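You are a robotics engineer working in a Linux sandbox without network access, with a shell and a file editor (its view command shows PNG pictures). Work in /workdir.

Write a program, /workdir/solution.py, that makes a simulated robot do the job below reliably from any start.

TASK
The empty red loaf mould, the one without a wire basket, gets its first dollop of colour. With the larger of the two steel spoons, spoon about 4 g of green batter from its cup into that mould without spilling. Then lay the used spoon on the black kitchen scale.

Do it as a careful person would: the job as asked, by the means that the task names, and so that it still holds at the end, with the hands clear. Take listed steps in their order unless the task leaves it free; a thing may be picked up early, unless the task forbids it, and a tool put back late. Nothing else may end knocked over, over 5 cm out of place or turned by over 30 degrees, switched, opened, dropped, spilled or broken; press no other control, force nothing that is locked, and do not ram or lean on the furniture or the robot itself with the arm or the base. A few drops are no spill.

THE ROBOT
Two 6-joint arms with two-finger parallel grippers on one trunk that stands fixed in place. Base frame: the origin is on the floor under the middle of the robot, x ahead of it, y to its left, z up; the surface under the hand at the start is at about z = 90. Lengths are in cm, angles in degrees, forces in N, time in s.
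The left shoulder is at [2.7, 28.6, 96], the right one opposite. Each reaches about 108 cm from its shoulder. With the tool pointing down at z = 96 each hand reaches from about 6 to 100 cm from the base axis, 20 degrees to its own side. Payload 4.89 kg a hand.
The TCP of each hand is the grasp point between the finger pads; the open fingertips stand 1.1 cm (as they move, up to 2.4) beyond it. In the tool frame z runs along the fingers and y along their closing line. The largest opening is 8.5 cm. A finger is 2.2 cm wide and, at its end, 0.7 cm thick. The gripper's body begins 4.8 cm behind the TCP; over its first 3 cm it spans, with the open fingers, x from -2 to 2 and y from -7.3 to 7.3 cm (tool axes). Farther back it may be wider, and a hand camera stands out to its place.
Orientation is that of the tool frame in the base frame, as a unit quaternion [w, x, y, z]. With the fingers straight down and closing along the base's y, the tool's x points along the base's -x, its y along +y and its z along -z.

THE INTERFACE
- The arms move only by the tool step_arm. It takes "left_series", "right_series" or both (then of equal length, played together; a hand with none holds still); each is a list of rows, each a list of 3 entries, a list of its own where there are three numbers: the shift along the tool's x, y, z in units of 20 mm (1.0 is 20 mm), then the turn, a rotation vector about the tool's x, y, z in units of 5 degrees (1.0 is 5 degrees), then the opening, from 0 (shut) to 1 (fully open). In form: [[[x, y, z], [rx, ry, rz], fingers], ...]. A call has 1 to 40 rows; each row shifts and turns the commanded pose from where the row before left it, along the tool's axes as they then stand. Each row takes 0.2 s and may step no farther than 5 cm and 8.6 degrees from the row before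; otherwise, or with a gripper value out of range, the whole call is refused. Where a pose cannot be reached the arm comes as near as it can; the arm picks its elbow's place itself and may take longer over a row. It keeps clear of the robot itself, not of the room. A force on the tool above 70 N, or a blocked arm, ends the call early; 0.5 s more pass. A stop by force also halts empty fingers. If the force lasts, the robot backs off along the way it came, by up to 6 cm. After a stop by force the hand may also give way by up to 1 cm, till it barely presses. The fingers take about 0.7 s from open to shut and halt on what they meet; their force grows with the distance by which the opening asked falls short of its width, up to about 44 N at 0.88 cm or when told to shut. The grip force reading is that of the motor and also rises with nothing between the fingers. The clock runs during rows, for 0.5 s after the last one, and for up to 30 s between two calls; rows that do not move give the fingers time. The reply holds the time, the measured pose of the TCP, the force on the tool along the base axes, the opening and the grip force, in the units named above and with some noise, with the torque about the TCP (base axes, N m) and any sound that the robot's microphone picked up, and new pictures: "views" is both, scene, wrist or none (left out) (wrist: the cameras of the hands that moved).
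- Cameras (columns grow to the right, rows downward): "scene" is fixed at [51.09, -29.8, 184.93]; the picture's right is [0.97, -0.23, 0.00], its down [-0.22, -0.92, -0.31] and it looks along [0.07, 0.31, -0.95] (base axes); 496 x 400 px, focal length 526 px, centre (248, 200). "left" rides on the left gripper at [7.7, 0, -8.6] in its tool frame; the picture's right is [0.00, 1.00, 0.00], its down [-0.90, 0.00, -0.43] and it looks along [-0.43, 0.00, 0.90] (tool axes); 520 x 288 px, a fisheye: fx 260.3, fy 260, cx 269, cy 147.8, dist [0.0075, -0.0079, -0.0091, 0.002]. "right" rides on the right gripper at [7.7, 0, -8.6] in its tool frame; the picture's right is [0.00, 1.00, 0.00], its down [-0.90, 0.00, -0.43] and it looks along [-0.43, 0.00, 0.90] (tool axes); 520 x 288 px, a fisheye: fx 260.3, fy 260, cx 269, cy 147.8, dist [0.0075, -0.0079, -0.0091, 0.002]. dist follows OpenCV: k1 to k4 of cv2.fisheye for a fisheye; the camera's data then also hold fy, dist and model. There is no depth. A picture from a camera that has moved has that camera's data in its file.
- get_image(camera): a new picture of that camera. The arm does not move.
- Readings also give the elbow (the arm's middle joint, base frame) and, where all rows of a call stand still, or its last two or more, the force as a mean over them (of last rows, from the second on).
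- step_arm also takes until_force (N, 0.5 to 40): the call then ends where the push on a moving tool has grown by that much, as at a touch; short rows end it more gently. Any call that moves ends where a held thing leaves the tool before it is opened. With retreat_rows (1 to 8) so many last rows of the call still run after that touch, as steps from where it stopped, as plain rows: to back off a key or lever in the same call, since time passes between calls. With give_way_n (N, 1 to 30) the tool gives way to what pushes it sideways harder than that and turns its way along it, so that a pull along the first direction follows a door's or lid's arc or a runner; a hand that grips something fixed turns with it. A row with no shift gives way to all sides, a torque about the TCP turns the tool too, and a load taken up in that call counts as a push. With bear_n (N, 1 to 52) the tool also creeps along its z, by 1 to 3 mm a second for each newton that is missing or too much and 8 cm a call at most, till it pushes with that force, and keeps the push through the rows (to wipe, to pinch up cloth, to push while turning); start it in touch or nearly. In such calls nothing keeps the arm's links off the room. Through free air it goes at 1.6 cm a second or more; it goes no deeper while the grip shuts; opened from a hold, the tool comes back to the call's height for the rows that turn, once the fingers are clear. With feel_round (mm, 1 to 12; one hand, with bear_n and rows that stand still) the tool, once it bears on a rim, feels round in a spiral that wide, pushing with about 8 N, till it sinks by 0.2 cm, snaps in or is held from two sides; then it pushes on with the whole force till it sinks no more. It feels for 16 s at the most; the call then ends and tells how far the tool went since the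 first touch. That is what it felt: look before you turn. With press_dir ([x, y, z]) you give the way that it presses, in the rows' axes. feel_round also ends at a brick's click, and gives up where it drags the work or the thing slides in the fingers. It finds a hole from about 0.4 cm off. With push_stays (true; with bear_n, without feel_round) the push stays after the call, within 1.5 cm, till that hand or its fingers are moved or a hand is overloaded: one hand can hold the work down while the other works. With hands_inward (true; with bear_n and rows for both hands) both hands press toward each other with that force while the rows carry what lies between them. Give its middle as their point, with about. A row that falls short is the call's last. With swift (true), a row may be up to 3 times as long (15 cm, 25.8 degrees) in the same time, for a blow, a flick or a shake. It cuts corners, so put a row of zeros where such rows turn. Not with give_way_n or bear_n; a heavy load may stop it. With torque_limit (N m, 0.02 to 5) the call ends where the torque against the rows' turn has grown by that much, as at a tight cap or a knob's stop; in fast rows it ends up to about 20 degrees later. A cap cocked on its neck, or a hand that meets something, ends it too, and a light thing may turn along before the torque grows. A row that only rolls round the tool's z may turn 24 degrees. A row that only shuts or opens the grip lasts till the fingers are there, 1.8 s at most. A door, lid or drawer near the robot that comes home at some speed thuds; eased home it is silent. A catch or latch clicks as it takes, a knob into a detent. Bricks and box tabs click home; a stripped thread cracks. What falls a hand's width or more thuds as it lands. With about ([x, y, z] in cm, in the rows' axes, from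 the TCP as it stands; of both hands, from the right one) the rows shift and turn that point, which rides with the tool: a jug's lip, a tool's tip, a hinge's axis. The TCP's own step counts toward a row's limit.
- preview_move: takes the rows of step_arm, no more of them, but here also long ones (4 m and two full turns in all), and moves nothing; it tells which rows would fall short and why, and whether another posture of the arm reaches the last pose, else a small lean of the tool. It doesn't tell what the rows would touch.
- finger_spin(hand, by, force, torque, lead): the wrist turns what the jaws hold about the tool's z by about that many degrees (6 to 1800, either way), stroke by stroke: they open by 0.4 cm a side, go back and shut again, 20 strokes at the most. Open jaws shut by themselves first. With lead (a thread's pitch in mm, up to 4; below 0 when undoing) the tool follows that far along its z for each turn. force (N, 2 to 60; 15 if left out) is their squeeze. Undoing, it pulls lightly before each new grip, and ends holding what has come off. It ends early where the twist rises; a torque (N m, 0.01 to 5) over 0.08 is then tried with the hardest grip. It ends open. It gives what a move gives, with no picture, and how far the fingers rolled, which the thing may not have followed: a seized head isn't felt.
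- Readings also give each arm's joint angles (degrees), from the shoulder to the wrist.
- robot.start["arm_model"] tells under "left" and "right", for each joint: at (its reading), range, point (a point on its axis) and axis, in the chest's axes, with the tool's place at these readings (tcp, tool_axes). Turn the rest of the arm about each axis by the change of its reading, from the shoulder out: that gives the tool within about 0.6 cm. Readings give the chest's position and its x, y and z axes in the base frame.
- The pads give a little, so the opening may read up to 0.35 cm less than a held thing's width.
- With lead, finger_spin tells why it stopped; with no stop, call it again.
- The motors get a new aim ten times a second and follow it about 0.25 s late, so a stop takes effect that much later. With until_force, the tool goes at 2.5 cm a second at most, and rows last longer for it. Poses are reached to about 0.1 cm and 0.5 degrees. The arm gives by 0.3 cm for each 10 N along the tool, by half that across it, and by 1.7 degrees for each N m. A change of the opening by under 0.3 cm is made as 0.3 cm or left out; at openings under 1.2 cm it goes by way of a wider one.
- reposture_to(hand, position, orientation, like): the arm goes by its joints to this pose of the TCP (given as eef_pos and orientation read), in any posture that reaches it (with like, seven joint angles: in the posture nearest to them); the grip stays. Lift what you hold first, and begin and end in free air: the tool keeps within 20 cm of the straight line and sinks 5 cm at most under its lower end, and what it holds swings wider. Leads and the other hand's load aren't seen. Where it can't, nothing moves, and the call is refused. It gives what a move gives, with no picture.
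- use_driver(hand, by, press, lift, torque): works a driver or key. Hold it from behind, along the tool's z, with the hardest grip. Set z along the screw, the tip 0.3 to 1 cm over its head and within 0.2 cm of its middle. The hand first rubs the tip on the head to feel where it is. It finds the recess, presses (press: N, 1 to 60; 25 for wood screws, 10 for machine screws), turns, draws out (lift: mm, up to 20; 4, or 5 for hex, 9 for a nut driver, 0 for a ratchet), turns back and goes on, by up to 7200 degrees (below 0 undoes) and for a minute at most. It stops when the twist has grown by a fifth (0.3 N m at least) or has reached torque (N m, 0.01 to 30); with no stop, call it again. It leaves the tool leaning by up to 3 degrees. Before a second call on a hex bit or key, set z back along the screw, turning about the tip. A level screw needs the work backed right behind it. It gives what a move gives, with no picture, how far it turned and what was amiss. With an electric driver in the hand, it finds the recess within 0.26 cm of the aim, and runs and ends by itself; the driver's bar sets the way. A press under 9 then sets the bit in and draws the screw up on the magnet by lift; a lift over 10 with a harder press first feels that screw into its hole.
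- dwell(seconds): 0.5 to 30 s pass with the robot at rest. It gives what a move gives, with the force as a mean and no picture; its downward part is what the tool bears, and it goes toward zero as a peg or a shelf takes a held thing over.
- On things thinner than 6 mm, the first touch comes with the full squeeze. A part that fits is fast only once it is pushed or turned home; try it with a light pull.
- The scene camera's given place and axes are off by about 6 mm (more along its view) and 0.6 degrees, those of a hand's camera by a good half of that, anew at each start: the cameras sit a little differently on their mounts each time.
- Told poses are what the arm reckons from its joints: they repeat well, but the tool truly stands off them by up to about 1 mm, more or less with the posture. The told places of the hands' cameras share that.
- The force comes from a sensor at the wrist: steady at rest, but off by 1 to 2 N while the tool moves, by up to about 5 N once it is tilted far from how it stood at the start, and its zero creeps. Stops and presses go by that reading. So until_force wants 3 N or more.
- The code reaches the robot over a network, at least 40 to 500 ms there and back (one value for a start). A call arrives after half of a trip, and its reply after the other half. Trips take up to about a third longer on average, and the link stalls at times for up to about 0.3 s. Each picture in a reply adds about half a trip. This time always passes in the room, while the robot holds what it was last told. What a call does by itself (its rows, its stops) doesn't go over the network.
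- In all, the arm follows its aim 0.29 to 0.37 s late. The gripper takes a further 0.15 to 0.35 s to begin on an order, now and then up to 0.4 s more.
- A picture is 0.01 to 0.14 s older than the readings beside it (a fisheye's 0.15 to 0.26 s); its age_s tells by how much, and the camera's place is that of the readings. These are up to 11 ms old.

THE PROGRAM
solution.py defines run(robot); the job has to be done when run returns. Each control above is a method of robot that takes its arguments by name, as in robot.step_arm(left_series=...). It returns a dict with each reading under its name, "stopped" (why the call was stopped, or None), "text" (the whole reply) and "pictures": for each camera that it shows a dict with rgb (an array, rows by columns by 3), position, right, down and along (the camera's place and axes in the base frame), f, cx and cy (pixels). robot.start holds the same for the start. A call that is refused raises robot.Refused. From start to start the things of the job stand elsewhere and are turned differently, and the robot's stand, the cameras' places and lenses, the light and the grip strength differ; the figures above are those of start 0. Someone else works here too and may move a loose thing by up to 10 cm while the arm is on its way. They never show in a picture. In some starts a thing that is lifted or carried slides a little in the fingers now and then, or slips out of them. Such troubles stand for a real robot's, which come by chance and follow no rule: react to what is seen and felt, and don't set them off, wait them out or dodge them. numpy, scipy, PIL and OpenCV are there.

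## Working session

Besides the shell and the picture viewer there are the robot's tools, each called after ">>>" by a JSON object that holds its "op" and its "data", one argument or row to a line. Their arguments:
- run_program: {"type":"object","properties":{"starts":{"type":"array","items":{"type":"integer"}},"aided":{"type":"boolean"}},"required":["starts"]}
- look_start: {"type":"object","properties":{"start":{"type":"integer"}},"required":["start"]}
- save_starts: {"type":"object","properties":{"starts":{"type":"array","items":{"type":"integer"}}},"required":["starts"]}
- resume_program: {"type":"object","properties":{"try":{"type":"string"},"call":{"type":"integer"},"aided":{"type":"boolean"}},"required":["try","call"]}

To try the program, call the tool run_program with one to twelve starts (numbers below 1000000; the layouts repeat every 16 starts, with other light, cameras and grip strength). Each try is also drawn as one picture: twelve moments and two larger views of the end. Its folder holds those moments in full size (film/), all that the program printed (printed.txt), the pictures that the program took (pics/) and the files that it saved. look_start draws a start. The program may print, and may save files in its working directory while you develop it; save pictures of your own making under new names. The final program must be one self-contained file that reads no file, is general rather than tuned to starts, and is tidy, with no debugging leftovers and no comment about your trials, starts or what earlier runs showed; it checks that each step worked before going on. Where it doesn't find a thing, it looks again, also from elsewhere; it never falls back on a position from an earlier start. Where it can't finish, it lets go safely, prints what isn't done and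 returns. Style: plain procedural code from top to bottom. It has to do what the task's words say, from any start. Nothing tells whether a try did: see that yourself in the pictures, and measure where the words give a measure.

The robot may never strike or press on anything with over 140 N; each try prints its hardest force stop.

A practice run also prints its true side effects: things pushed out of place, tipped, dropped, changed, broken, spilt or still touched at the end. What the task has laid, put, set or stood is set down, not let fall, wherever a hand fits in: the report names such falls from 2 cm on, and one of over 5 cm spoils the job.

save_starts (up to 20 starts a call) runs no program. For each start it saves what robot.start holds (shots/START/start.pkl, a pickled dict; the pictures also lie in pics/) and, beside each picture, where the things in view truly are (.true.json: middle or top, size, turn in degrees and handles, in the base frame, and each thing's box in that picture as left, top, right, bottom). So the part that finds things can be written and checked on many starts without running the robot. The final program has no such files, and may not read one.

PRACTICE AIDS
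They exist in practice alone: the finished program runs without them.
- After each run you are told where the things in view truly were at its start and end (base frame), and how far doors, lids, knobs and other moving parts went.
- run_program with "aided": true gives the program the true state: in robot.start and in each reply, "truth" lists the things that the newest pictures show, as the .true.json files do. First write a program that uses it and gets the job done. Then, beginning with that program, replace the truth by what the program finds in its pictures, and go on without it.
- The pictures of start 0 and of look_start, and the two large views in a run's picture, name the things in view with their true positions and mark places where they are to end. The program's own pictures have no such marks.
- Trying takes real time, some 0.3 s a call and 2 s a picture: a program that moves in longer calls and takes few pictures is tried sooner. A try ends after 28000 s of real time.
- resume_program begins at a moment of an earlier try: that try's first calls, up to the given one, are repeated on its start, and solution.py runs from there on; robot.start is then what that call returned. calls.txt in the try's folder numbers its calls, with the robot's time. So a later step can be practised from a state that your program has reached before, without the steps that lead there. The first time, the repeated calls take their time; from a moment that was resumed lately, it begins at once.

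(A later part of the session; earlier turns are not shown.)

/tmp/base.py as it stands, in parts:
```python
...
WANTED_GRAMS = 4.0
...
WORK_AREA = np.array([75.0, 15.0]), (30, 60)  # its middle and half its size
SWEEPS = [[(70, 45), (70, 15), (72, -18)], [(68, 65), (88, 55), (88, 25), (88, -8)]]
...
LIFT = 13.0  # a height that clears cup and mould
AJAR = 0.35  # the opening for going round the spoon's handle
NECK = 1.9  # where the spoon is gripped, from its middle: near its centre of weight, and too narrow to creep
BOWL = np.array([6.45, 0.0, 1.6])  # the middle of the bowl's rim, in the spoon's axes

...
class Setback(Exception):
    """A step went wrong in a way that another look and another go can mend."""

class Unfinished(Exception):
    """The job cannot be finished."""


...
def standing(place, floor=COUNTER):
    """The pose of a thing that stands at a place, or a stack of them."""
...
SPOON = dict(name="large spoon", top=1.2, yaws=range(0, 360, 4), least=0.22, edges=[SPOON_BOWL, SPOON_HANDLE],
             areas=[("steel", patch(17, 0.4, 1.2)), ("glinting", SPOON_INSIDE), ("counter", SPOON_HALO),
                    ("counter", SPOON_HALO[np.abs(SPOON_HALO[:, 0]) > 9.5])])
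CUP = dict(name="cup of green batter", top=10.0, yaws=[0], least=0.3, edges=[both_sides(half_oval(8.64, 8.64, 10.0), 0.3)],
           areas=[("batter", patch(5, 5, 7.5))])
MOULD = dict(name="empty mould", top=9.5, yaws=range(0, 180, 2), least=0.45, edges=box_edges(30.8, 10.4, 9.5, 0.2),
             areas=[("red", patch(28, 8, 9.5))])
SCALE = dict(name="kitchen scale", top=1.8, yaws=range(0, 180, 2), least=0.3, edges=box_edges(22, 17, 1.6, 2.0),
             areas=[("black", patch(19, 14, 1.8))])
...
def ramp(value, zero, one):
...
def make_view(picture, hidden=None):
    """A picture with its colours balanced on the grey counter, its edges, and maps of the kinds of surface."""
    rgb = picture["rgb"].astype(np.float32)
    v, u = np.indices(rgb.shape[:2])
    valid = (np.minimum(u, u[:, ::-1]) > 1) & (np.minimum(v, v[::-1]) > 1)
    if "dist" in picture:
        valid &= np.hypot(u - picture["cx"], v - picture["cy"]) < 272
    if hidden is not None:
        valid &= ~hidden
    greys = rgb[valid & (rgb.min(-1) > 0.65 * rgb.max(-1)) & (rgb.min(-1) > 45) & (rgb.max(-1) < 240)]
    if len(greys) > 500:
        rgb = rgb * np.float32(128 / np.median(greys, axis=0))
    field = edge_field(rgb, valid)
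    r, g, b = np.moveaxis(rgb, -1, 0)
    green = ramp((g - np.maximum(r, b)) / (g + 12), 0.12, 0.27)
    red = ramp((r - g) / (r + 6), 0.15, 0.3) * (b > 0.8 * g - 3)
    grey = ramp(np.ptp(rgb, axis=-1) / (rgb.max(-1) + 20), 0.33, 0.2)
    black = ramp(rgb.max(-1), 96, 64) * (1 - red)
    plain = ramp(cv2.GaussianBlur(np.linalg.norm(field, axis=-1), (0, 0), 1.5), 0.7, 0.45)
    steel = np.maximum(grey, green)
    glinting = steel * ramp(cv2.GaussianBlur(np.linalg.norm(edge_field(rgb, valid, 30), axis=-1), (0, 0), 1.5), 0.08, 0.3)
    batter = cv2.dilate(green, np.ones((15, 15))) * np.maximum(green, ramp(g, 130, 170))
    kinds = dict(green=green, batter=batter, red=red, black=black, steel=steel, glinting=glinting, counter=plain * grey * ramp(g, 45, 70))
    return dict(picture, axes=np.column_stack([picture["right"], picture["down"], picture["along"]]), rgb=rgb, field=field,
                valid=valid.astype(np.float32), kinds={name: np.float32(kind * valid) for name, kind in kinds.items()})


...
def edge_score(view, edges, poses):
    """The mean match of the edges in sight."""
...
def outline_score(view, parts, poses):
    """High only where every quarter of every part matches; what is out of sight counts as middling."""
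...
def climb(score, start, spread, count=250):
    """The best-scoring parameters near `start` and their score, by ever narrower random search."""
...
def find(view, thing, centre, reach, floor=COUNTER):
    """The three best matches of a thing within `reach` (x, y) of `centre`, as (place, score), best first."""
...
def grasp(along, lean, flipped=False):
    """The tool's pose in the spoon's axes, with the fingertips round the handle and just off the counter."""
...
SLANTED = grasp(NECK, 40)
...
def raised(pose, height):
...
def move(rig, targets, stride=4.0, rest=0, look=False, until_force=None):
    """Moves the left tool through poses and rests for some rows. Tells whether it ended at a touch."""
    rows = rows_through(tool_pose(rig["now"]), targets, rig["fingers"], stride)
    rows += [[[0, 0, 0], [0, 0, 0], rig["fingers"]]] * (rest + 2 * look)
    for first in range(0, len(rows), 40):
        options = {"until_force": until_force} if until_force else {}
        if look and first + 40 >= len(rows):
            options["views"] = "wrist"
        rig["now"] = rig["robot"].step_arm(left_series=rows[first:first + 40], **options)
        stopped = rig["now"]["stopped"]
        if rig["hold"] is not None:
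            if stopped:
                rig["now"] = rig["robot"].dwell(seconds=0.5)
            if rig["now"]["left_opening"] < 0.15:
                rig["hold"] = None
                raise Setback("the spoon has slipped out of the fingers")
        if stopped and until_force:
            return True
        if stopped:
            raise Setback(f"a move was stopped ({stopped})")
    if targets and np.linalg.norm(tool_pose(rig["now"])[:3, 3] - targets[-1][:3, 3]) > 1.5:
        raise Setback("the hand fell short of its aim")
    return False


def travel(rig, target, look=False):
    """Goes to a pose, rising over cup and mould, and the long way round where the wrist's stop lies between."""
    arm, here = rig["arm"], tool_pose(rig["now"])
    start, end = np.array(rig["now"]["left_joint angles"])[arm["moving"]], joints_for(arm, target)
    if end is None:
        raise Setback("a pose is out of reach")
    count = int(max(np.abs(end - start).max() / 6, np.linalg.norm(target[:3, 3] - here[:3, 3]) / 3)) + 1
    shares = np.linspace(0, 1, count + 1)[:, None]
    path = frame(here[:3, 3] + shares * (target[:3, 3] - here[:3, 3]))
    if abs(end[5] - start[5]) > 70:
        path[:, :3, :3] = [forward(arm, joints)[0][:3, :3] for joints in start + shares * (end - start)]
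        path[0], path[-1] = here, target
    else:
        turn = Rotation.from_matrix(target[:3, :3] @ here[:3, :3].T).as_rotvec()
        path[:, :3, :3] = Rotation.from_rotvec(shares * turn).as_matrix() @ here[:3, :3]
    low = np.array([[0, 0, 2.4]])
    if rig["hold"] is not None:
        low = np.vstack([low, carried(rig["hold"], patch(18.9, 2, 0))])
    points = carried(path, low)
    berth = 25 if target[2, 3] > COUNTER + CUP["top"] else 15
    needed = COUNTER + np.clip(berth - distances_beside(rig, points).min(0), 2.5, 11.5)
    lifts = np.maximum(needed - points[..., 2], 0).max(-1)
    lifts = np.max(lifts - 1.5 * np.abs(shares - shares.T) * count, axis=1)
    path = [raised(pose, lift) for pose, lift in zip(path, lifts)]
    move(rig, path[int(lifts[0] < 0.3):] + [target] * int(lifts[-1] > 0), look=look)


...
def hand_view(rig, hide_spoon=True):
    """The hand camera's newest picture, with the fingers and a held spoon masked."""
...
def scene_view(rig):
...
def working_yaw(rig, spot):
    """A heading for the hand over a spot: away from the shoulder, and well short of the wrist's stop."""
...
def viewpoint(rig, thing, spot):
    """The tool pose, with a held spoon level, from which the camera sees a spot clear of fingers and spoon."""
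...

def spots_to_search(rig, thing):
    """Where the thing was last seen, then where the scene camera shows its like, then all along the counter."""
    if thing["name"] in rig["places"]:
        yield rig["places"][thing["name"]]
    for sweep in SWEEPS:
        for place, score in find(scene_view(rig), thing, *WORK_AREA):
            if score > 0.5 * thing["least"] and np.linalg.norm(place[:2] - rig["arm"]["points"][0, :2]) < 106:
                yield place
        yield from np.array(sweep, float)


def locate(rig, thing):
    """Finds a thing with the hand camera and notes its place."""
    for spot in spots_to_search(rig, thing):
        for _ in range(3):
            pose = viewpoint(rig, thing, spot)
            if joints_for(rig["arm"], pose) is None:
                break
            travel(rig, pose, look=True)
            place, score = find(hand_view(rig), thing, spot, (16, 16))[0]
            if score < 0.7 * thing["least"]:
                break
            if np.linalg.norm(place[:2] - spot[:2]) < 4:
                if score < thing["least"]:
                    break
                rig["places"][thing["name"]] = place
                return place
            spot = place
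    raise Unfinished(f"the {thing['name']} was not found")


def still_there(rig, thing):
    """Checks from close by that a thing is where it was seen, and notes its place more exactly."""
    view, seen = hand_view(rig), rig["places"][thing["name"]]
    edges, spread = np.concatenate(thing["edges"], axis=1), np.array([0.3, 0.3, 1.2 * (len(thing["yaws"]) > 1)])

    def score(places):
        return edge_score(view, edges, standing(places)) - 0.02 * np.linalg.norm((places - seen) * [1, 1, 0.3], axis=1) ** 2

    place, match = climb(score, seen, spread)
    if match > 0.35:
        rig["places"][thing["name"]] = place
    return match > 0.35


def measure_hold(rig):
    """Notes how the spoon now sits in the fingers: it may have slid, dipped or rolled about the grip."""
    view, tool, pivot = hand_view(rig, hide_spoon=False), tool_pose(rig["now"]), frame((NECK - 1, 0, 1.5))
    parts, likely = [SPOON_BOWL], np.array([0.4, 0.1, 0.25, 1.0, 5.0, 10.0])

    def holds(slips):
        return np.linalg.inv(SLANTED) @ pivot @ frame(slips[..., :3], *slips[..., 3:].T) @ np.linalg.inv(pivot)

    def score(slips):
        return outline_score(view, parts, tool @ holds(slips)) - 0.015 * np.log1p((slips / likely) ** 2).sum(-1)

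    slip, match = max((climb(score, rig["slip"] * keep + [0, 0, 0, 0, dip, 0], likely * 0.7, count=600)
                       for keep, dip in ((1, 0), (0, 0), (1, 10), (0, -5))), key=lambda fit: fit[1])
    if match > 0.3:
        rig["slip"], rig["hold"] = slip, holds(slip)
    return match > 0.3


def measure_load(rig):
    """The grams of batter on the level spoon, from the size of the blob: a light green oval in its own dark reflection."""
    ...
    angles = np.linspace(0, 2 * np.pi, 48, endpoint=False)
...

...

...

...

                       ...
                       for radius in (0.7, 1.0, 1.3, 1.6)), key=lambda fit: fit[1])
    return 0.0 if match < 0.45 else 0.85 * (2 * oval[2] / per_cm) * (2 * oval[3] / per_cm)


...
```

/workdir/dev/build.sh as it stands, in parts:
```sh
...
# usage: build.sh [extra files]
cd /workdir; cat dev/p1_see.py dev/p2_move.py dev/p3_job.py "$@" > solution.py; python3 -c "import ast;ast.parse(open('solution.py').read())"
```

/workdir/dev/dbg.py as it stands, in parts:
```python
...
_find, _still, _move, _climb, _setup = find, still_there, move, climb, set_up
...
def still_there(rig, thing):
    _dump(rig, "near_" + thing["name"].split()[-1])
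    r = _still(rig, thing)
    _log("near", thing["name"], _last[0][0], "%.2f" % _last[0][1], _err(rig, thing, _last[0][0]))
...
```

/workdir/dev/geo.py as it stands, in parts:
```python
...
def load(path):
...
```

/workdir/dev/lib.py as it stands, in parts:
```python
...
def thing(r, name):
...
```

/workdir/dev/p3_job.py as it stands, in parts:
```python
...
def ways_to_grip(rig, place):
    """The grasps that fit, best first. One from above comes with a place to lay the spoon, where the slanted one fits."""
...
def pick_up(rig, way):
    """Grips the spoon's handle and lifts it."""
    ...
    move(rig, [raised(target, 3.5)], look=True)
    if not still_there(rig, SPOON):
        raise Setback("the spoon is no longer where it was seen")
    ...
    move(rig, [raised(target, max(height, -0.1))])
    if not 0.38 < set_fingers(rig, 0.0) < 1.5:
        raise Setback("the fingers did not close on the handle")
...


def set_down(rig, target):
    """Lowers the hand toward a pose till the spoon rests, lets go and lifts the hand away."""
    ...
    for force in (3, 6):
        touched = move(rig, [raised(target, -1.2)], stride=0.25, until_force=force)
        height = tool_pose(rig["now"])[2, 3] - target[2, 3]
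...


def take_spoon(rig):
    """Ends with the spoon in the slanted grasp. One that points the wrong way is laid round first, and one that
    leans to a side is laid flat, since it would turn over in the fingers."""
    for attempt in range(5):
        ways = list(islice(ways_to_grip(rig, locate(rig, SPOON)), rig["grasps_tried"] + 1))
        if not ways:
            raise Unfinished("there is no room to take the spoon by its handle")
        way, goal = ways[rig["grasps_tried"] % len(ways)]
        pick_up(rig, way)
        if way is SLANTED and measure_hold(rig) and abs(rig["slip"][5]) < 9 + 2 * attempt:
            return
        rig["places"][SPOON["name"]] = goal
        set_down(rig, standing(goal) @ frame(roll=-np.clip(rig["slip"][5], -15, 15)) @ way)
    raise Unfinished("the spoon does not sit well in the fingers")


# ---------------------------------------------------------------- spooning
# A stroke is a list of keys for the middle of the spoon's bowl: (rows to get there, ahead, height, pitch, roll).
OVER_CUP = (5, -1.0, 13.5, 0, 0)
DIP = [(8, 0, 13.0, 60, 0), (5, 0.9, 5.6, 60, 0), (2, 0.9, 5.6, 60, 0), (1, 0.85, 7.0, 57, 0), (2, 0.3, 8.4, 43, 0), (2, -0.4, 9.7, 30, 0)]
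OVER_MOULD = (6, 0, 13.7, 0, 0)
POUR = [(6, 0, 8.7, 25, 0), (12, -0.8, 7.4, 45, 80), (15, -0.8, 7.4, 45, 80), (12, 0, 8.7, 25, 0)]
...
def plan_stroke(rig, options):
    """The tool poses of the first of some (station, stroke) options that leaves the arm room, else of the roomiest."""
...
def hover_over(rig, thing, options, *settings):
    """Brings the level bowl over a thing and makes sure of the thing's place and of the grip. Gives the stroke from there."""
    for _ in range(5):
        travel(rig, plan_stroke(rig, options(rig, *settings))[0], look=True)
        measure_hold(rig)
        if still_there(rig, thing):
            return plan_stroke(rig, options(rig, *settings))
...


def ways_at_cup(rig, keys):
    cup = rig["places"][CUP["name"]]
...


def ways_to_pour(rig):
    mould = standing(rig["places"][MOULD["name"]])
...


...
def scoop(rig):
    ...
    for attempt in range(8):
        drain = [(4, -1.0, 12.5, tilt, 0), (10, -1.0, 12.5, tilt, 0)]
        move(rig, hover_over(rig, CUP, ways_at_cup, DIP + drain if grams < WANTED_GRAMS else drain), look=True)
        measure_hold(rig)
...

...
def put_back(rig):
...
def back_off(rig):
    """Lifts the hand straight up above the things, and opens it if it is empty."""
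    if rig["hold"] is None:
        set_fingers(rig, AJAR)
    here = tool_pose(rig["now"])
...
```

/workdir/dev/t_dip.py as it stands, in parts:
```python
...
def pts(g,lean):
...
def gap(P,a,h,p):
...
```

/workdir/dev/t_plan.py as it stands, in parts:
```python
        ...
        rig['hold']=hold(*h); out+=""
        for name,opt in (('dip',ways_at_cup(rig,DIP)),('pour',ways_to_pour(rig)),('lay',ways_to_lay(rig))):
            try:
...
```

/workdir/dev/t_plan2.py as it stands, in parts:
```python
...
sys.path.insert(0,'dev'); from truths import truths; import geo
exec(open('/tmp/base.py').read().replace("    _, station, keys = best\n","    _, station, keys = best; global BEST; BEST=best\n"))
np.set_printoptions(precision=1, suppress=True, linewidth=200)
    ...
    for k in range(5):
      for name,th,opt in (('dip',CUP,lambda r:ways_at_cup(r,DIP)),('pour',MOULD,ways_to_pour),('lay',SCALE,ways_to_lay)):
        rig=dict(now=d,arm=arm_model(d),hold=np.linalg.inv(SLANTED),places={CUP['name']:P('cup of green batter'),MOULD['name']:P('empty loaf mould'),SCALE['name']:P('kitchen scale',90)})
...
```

View /workdir/v/a.png

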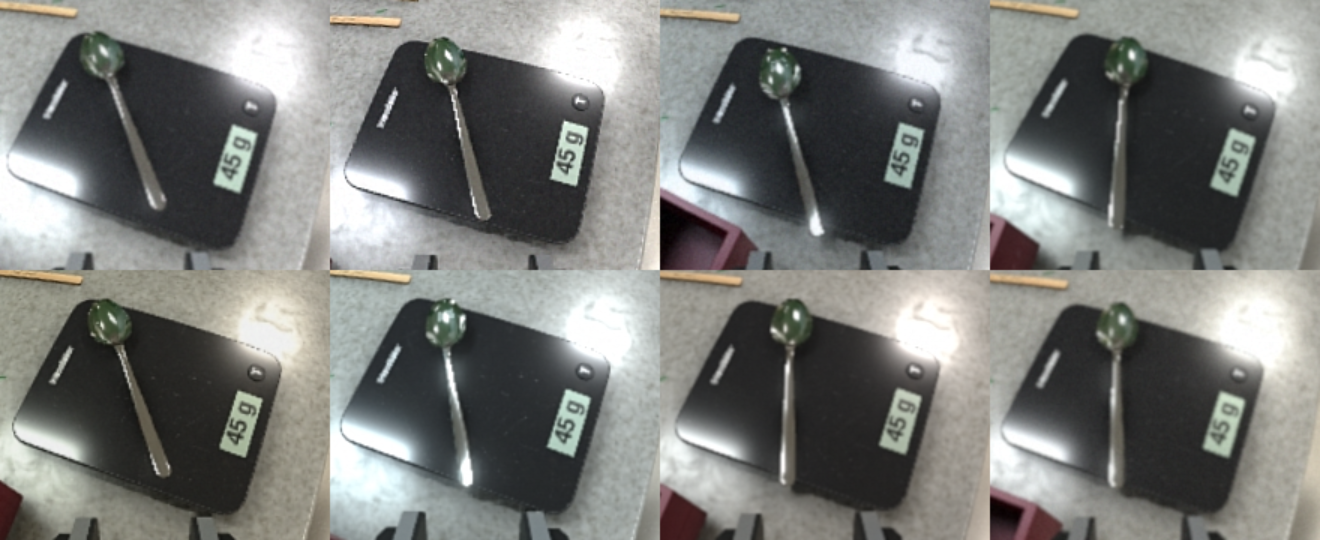

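```bash
cd /workdir; cat > dev/t_near.py <<'E'
import sys, pickle, glob
exec(open('/tmp/base.py').read())
np.set_printoptions(precision=2, suppress=True, linewidth=200)
TH={'spoon':(SPOON,'spoon',0),'batter':(CUP,'cup of green batter',0),'mould':(MOULD,'empty loaf mould',0),'scale':(SCALE,'kitchen scale',90)}
g=np.random.default_rng(0)
def fit(view,thing,seen):
    spread=np.array([0.3,0.3,1.2*(len(thing['yaws'])>1)])
    def score(places): return outline_score(view,thing['edges'],standing(places))-0.02*np.linalg.norm((places-seen)*[1,1,.3],axis=1)**2
    return climb(score,seen,spread)
for key,(th,n,a) in TH.items():
    T,F,E=[],[],[]
    for f in sorted(sum([glob.glob(f'runs/{r}_start*/d*_near_{key}.pkl') for r in sys.argv[1:]],[])):
        rig=pickle.load(open(f,'rb')); t=next((t for t in rig['now']['truth'] if t['name']==n),None)
        if not t: continue
        true=np.array([*t['centre'][:2],t['yaw']+a]); seen=rig['places'][th['name']]
        if np.linalg.norm(true[:2]-seen[:2])>1.5: continue
        v=hand_view(rig); p,s=fit(v,th,seen); T.append((round(s,2),f[5:22])); E.append(np.linalg.norm(p[:2]-true[:2]))
        for k in range(4):
            ang=g.uniform(0,6.28) if k>1 else np.radians(seen[2]+180*k)
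            F.append(fit(v,th,seen+g.uniform(3,10)*np.array([np.cos(ang),np.sin(ang),0]))[1])
    print(key,len(T),'true',sorted(T)[:3],'median %.2f'%np.median([t[0] for t in T]),'false',np.sort(F)[-5:],'err',np.sort(E)[-3:])
E
python3 dev/t_near.py 015 012
cat > dev/t_far.py <<'E'
import sys, pickle, glob
src=open('/tmp/base.py').read()
for name,rep in (('as is',{}),('shadow',{'ramp(g, 45, 70)':'ramp(g, 30, 50)'})):
    s=src
    for a,b in rep.items(): assert a in s; s=s.replace(a,b)
    exec(s); T,F=[],[]
    for f in sorted(glob.glob('runs/015_start*/d*_find_spoon.pkl')):
        rig=pickle.load(open(f,'rb')); t=next((t for t in rig['now']['truth'] if t['name']=='spoon'),None)
        if rig['served'] or (t and t['centre'][2]>92): continue
        for p,sc in find(hand_view(rig),SPOON,rig['spot'],(16,16)):
            if t and np.linalg.norm(p[:2]-t['centre'][:2])<1.5 and abs((p[2]-t['yaw']+180)%360-180)<10: T.append(sc)
            else: F.append(sc)
    print(name,'true',np.sort(T)[:8].round(2),np.median(T).round(2),'false',np.sort(F)[-8:].round(2))
E
time python3 dev/t_far.py
```

```text
spoon 48 true [(np.float64(0.33), '012_start27/d08_n'), (np.float64(0.45), '015_start24/d12_n'), (np.float64(0.45), '015_start38/d18_n')] median 0.56 false [0.32 0.32 0.33 0.33 0.35] err [0.52 0.52 0.53]
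batter 61 true [(np.float64(0.48), '015_start29/d28_n'), (np.float64(0.48), '015_start29/d40_n'), (np.float64(0.49), '015_start29/d36_n')] median 0.67 false [0.29 0.32 0.33 0.35 0.36] err [0.46 0.51 0.53]
mould 13 true [(np.float64(0.43), '015_start18/d30_n'), (np.float64(0.48), '012_start16/d16_n'), (np.float64(0.49), '015_start36/d28_n')] median 0.56 false [0.33 0.35 0.35 0.36 0.44] err [0.34 0.37 0.61]
scale 16 true [(np.float64(0.46), '015_start39/d36_n'), (np.float64(0.5), '015_start5/d34_ne'), (np.float64(0.51), '015_start44/d29_n')] median 0.56 false [0.34 0.38 0.39 0.39 0.43] err [0.49 0.54 0.55]
as is true [0.15 0.18 0.18 0.19 0.19 0.24 0.25 0.26] 0.38 false [0.16 0.16 0.16 0.18 0.19 0.2  0.2  0.29]
shadow true [0.18 0.18 0.19 0.19 0.24 0.26 0.26 0.27] 0.38 false [0.16 0.16 0.16 0.19 0.19 0.2  0.2  0.29]
real	2m10.465s
user	2m7.103s
sys	0m1.216s
```

```bash
cd /workdir; cat > dev/t_near2.py <<'E'
import sys, pickle, glob, time
exec(open('/tmp/base.py').read())
np.set_printoptions(precision=2, suppress=True, linewidth=200)
TH={'spoon':(SPOON,'spoon',0),'batter':(CUP,'cup of green batter',0),'mould':(MOULD,'empty loaf mould',0),'scale':(SCALE,'kitchen scale',90)}
g=np.random.default_rng(0)
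for key,(th,n,a) in TH.items():
    T,F,E,N=[],[],[],[]; t0=time.time()
    for f in sorted(sum([glob.glob(f'runs/{r}_start*/d*_near_{key}.pkl') for r in sys.argv[1:]],[])):
        rig=pickle.load(open(f,'rb')); t=next((t for t in rig['now']['truth'] if t['name']==n),None)
        if not t: continue
        true=np.array([*t['centre'][:2],t['yaw']+a]); seen=rig['places'][th['name']]
        v=hand_view(rig); r=find(v,th,seen,(12,12)); p,s=r[0]; e=np.linalg.norm(p[:2]-true[:2])
        if np.linalg.norm(true[:2]-seen[:2])>1.5: print('  moved',f[5:],(true-seen)[:2],'found err %.1f score %.2f'%(e,s)); continue
        if e>1: print('  MISS',f[5:],p-true,s); continue
        T.append((round(float(s),2),f[5:22])); E.append(e); N.append(r[1][1]/s)
    print(key,len(T),'true',sorted(T)[:3],'median %.2f'%np.median([t[0] for t in T]),'next/true',np.sort(N)[-4:],'err',np.sort(E)[-3:],'%.1fs'%((time.time()-t0)/len(T)))
E
python3 dev/t_near2.py 015 012
```

```text
  moved 012_start16/d05_near_spoon.pkl [1.9  6.94] found err 9.2 score 0.10
  moved 012_start18/d05_near_spoon.pkl [ 2.58 -8.3 ] found err 14.6 score 0.13
  moved 012_start21/d07_near_spoon.pkl [ 3.95 -8.49] found err 0.1 score 0.29
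  moved 012_start27/d05_near_spoon.pkl [2.22 7.69] found err 17.8 score 0.12
  MISS 015_start18/d05_near_spoon.pkl [ 1.43 -0.39 -6.6 ] 0.23542115564478625
  MISS 015_start24/d07_near_spoon.pkl [  1.66   8.46 272.  ] 0.13625382640921718
  MISS 015_start39/d05_near_spoon.pkl [ 4.85 -3.88 57.21] 0.10568701156664347
  moved 015_start39/d07_near_spoon.pkl [-4.03 -2.88] found err 0.8 score 0.31
  MISS 015_start44/d05_near_spoon.pkl [ 5.77 -1.22 49.89] 0.1371895831747837
spoon 44 true [(0.13, '012_start24/d07_n'), (0.15, '015_start5/d05_ne'), (0.18, '012_start27/d08_n')] median 0.43 next/true [0.54 0.64 0.79 0.85] err [0.65 0.77 0.97] 0.8s
  moved 015_start24/d15_near_batter.pkl [-1.14 -7.74] found err 0.5 score 0.58
  moved 015_start36/d12_near_batter.pkl [-3.87 -9.2 ] found err 0.2 score 0.61
  moved 015_start42/d10_near_batter.pkl [ 0.89 -7.02] found err 0.7 score 0.35
batter 61 true [(0.28, '015_start29/d40_n'), (0.32, '015_start29/d28_n'), (0.32, '015_start29/d36_n')] median 0.53 next/true [0.94 1.   1.   1.  ] err [0.43 0.48 0.49] 0.2s
  moved 015_start38/d32_near_mould.pkl [ 0.52 -9.73] found err 0.3 score 0.69
mould 13 true [(0.39, '015_start18/d30_n'), (0.41, '015_start36/d28_n'), (0.44, '012_start16/d16_n')] median 0.55 next/true [0.7  0.71 0.72 0.73] err [0.45 0.6  0.7 ] 0.7s
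  moved 015_start29/d48_near_scale.pkl [-7.57 -2.46] found err 0.3 score 0.53
  moved 015_start5/d30_near_scale.pkl [-4.93 -6.5 ] found err 0.5 score 0.54
  MISS 015_start5/d34_near_scale.pkl [-2.11  2.24 87.77] 0.40786245576550706
scale 15 true [(0.17, '015_start39/d36_n'), (0.31, '015_start39/d34_n'), (0.41, '015_start33/d29_n')] median 0.47 next/true [0.79 0.8  0.8  0.84] err [0.39 0.55 0.92] 0.6s
```

```bash
cd /workdir; python3 - <<'E'
def sub(s,a,b):
    assert a in s, a
    return s.replace(a,b)
p='dev/p1_see.py'; s=open(p).read()
s=sub(s,'ramp(g, 45, 70)','ramp(g, 30, 50)')
s=sub(s,'''class Unfinished(Exception):''','''class OutOfReach(Setback):
    """The arm cannot take up a pose."""


class Unfinished(Exception):''')
s=sub(s,'''AJAR = 0.35  # the opening for going round the spoon's handle
''','''AJAR = 0.35  # the opening for going round the spoon's handle
ON_EDGES = 0.42  # the fingers stand farther apart than this on the handle's edges, and nearer on its faces
''')
open(p,'w').write(s)

p='dev/p2_move.py'; s=open(p).read()
s=sub(s,'''        rig["now"] = rig["robot"].step_arm(left_series=rows[first:first + 40], **options)
''','''        opening = rig["now"]["left_opening"]
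        rig["now"] = rig["robot"].step_arm(left_series=rows[first:first + 40], **options)
''')
s=sub(s,'''                raise Setback("the spoon has slipped out of the fingers")
''','''                raise Setback("the spoon has slipped out of the fingers")
            if rig["now"]["left_opening"] < ON_EDGES <= opening:
                raise Setback("the spoon has turned on its side in the fingers")
''')
s=sub(s,'raise Setback("the hand fell short of its aim")','raise OutOfReach("the hand fell short of its aim")')
s=sub(s,'raise Setback("a pose is out of reach")','raise OutOfReach("a pose is out of reach")')
a=s.index("def spots_to_search"); b=s.index("def measure_hold")
s=s[:a]+'''def spots_to_search(rig, thing):
    """Where the thing was last seen, then where the scene camera shows its like, then all along the counter.
    Each spot comes with whether a good match points to it."""
    if thing["name"] in rig["places"]:
        yield rig["places"][thing["name"]], True
    for sweep in SWEEPS:
        for place, score in find(scene_view(rig), thing, *WORK_AREA):
            if score > 0.5 * thing["least"] and np.linalg.norm(place[:2] - rig["arm"]["points"][0, :2]) < 106:
                yield place, score > thing["least"]
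        for spot in sweep:
            yield np.array(spot, float), False


def locate(rig, thing):
    """Finds a thing in the middle of the hand camera's picture and notes its place. A faint match counts only
    where another view has shown the thing well."""
    for spot, expected in spots_to_search(rig, thing):
        for _ in range(3):
            try:
                travel(rig, viewpoint(rig, thing, spot), look=True)
            except OutOfReach:
                break
            place, score = find(hand_view(rig), thing, spot, (16, 16))[0]
            faint, off = score < thing["least"], np.linalg.norm(place[:2] - spot[:2])
            if score < 0.6 * thing["least"]:
                break
            if off < 4:
                if faint and not (expected and off < 2):
                    break
                rig["places"][thing["name"]] = place
                return place
            spot, expected = place, not faint
    raise Unfinished(f"the {thing['name']} was not found")


def still_there(rig, thing, least):
    """Checks from close by that a thing is where it was seen, and notes its place more exactly."""
    view, seen = hand_view(rig), rig["places"][thing["name"]]
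    edges, spread = np.concatenate(thing["edges"], axis=1), np.array([0.3, 0.3, 1.2 * (len(thing["yaws"]) > 1)])

    def score(places):
        return edge_score(view, edges, standing(places)) - 0.02 * np.linalg.norm((places - seen) * [1, 1, 0.3], axis=1) ** 2

    place, match = climb(score, seen, spread)
    if match > least:
        rig["places"][thing["name"]] = place
    return match > least


'''+s[b:]
open(p,'w').write(s)

p='dev/p3_job.py'; s=open(p).read()
s=sub(s,'still_there(rig, SPOON):','still_there(rig, SPOON, 0.35):')
s=sub(s,'if not 0.38 < set_fingers','if not ON_EDGES < set_fingers')
a=s.index("def take_spoon"); b=s.index("# ---------------------------------------------------------------- spooning")
s=s[:a]+'''def take_spoon(rig):
    """Ends with the spoon in the slanted grasp. One that points the wrong way is laid round first."""
    for _ in range(4):
        ways = list(islice(ways_to_grip(rig, locate(rig, SPOON)), rig["grasps_tried"] + 1))
        if not ways:
            break
        way, goal = ways[rig["grasps_tried"] % len(ways)]
        pick_up(rig, way)
        if way is SLANTED:
            return
        set_down(rig, standing(goal) @ way)
        rig["places"][SPOON["name"]] = goal
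    raise Unfinished("there is no room to take the spoon by its handle")


'''+s[b:]
s=sub(s,"raised(target, -1.2)], stride=0.25","raised(target, -1.8)], stride=0.25")
a=s.index("DIP = "); b=s.index("OVER_MOULD = ")
s=s[:a]+'''DIPS = [[(6, -0.3, 12.0, 40, 0), (3, 0.4, 8.6, pitch - 6, 0), (2, 0.95, 6.8, pitch, 0), (1, 0.95, 5.6, pitch, 0),
         (2, 0.95, 5.6, pitch, 0), (1, 0.9, 7.0, pitch - 3, 0), (2, 0.3, 8.4, 43, 0), (2, -0.4, 9.7, 30, 0)] for pitch in (60, 53)]
'''+s[b:]
s=sub(s,'''    for _ in range(5):
        travel(rig, plan_stroke(rig, options(rig, *settings))[0], look=True)
        measure_hold(rig)
        if still_there(rig, thing):''','''    for least in (0.55, 0.5, 0.4, 0.35, 0.35):
        travel(rig, plan_stroke(rig, options(rig, *settings))[0], look=True)
        measure_hold(rig)
        if still_there(rig, thing, least):''')
a=s.index("def ways_at_cup"); b=s.index("def ways_to_pour")
s=s[:a]+'''def ways_at_cup(rig, refill, tilt):
    """Into the batter if the spoon is to be refilled, and then tilted over the cup for a while."""
    cup = rig["places"][CUP["name"]]
    for dip in DIPS:
        for turn in (0, -15, 12, -30, -45, -60):
            drain = [(3, -0.7, 11.5, tilt, 0), (10, -0.7, 11.5, tilt, 0)]
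            yield standing([*cup[:2], working_yaw(rig, cup) + turn]), [OVER_CUP, *dip * refill, *drain, OVER_CUP]


'''+s[b:]
s=sub(s,'''        drain = [(4, -1.0, 12.5, tilt, 0), (10, -1.0, 12.5, tilt, 0)]
        move(rig, hover_over(rig, CUP, ways_at_cup, DIP + drain if grams < WANTED_GRAMS else drain), look=True)''','''        move(rig, hover_over(rig, CUP, ways_at_cup, grams < WANTED_GRAMS, tilt), look=True)''')
s=sub(s,'''    if rig["hold"] is None:
        if rig["served"] and''','''    if rig["hold"] is not None and rig["now"]["left_opening"] < ON_EDGES:
        put_back(rig)
    if rig["hold"] is None:
        if rig["served"] and''')
s=sub(s,'''    return 0.0 if match''','''    return 0.0 if match''') if 0 else s
open(p,'w').write(s)
p='dev/p2_move.py'; s=open(p).read()
s=sub(s,"return 0.0 if match < 0.45 else 0.85 * (2 * oval[2] / per_cm) * (2 * oval[3] / per_cm)","return 0.0 if match < 0.45 else float(0.85 * (2 * oval[2] / per_cm) * (2 * oval[3] / per_cm))")
open(p,'w').write(s)
p='dev/p3_job.py'; s=open(p).read()
s=sub(s,"*dip * refill,","*(dip if refill else []),")
open(p,'w').write(s)
p='dev/dbg.py'; s=open(p).read()
s=sub(s,"def still_there(rig, thing):","def still_there(rig, thing, least):"); s=sub(s,"_still(rig, thing)","_still(rig, thing, least)")
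open(p,'w').write(s)
for p in ('dev/t_plan.py','dev/t_plan2.py'):
    s=open(p).read(); s=s.replace("ways_at_cup(rig,DIP)","ways_at_cup(rig,True,36)").replace("ways_at_cup(r,DIP)","ways_at_cup(r,True,36)"); open(p,'w').write(s)
E
dev/build.sh; cp solution.py /tmp/base.py; python3 dev/t_plan2.py; cat > /tmp/t2.py <<'E'
import sys; sys.path.insert(0,'dev')
from t_dip import *
P=pts(NECK,40)
for dip in DIPS:
    keys=np.array([OVER_CUP,*dip,(3,-.7,11.5,36,0),(3,-.7,11.5,15,0),OVER_CUP])
    st=np.vstack([np.linspace(l[1:],k[1:],int(k[0])*2+1)[1:] for l,k in zip(keys,keys[1:])])
    print(np.round([gap(P,*s[:3]) for s in st],1))
E
python3 /tmp/t2.py
cat > dev/x5.py <<'E'

def scoop(rig):
    k = int(rig["robot"].start["pictures"]["scene"]["rgb"][::7, ::7].sum()) % 3
    for refill, tilt in [(True, 22), (True, 30), (True, 36), (True, 41), (True, (25, 33, 38)[k])]:
        move(rig, hover_over(rig, CUP, ways_at_cup, refill, tilt), look=True)
        measure_hold(rig); print("tilt", tilt, end=" "); measure_load(rig)
def pour(rig):
    rig["tipped"] = rig["served"] = True
E
dev/build.sh dev/dbg.py dev/x5.py
```

```text
0 dip yaw -69.0 0.9377218073235623
0 4 lay [ 75.2 -18.7   0. ] [5.2 8.3 0. ]
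6 1 lay [ 77.8 -39.7   0. ] [ 2.8 -7.7  0. ]
6 3 lay [ 77.1 -39.8   0. ] [ 2.1 -7.8  0. ]
7 dip yaw -94.0 0.9377218073235623
13 1 lay [ 89.3 -25.2   0. ] [ 9.3 -3.2  0. ]
14 dip yaw -66.0 0.9377218073235587
15 dip yaw -63.0 0.9377218073235587
15 2 lay [ 83.6 -34.    0. ] [ 8.6 -2.   0. ]
{'dip': (69, np.int64(0), np.int64(0)), 'pour': (72, np.int64(0), np.int64(0)), 'lay': (80, np.int64(5), np.int64(5))}
[2.6 2.6 2.6 2.6 2.6 2.6 2.6 2.4 2.3 2.3 2.2 2.3 2.2 2.1 1.9 1.8 1.7 1.6
 1.5 1.4 1.2 1.1 1.  0.9 0.9 0.9 0.9 0.9 1.  1.  1.  0.9 1.  1.  1.1 1.2
 1.3 1.2 1.3 1.4 1.5 1.7 1.8 2.  2.  1.9 1.8 1.7 1.6 1.5 1.6 1.7 1.8 1.9
 2.  2.1 2.2 2.3 2.5 2.6]
[2.6 2.6 2.6 2.6 2.6 2.6 2.6 2.4 2.3 2.3 2.2 2.3 2.1 2.  1.8 1.7 1.5 1.4
 1.2 1.  0.7 0.7 0.6 0.5 0.5 0.5 0.5 0.5 0.5 0.5 0.5 0.6 0.8 1.  1.1 1.2
 1.3 1.2 1.3 1.4 1.5 1.7 1.8 2.  2.  1.9 1.8 1.7 1.6 1.5 1.6 1.7 1.8 1.9
 2.  2.1 2.2 2.3 2.5 2.6]
```

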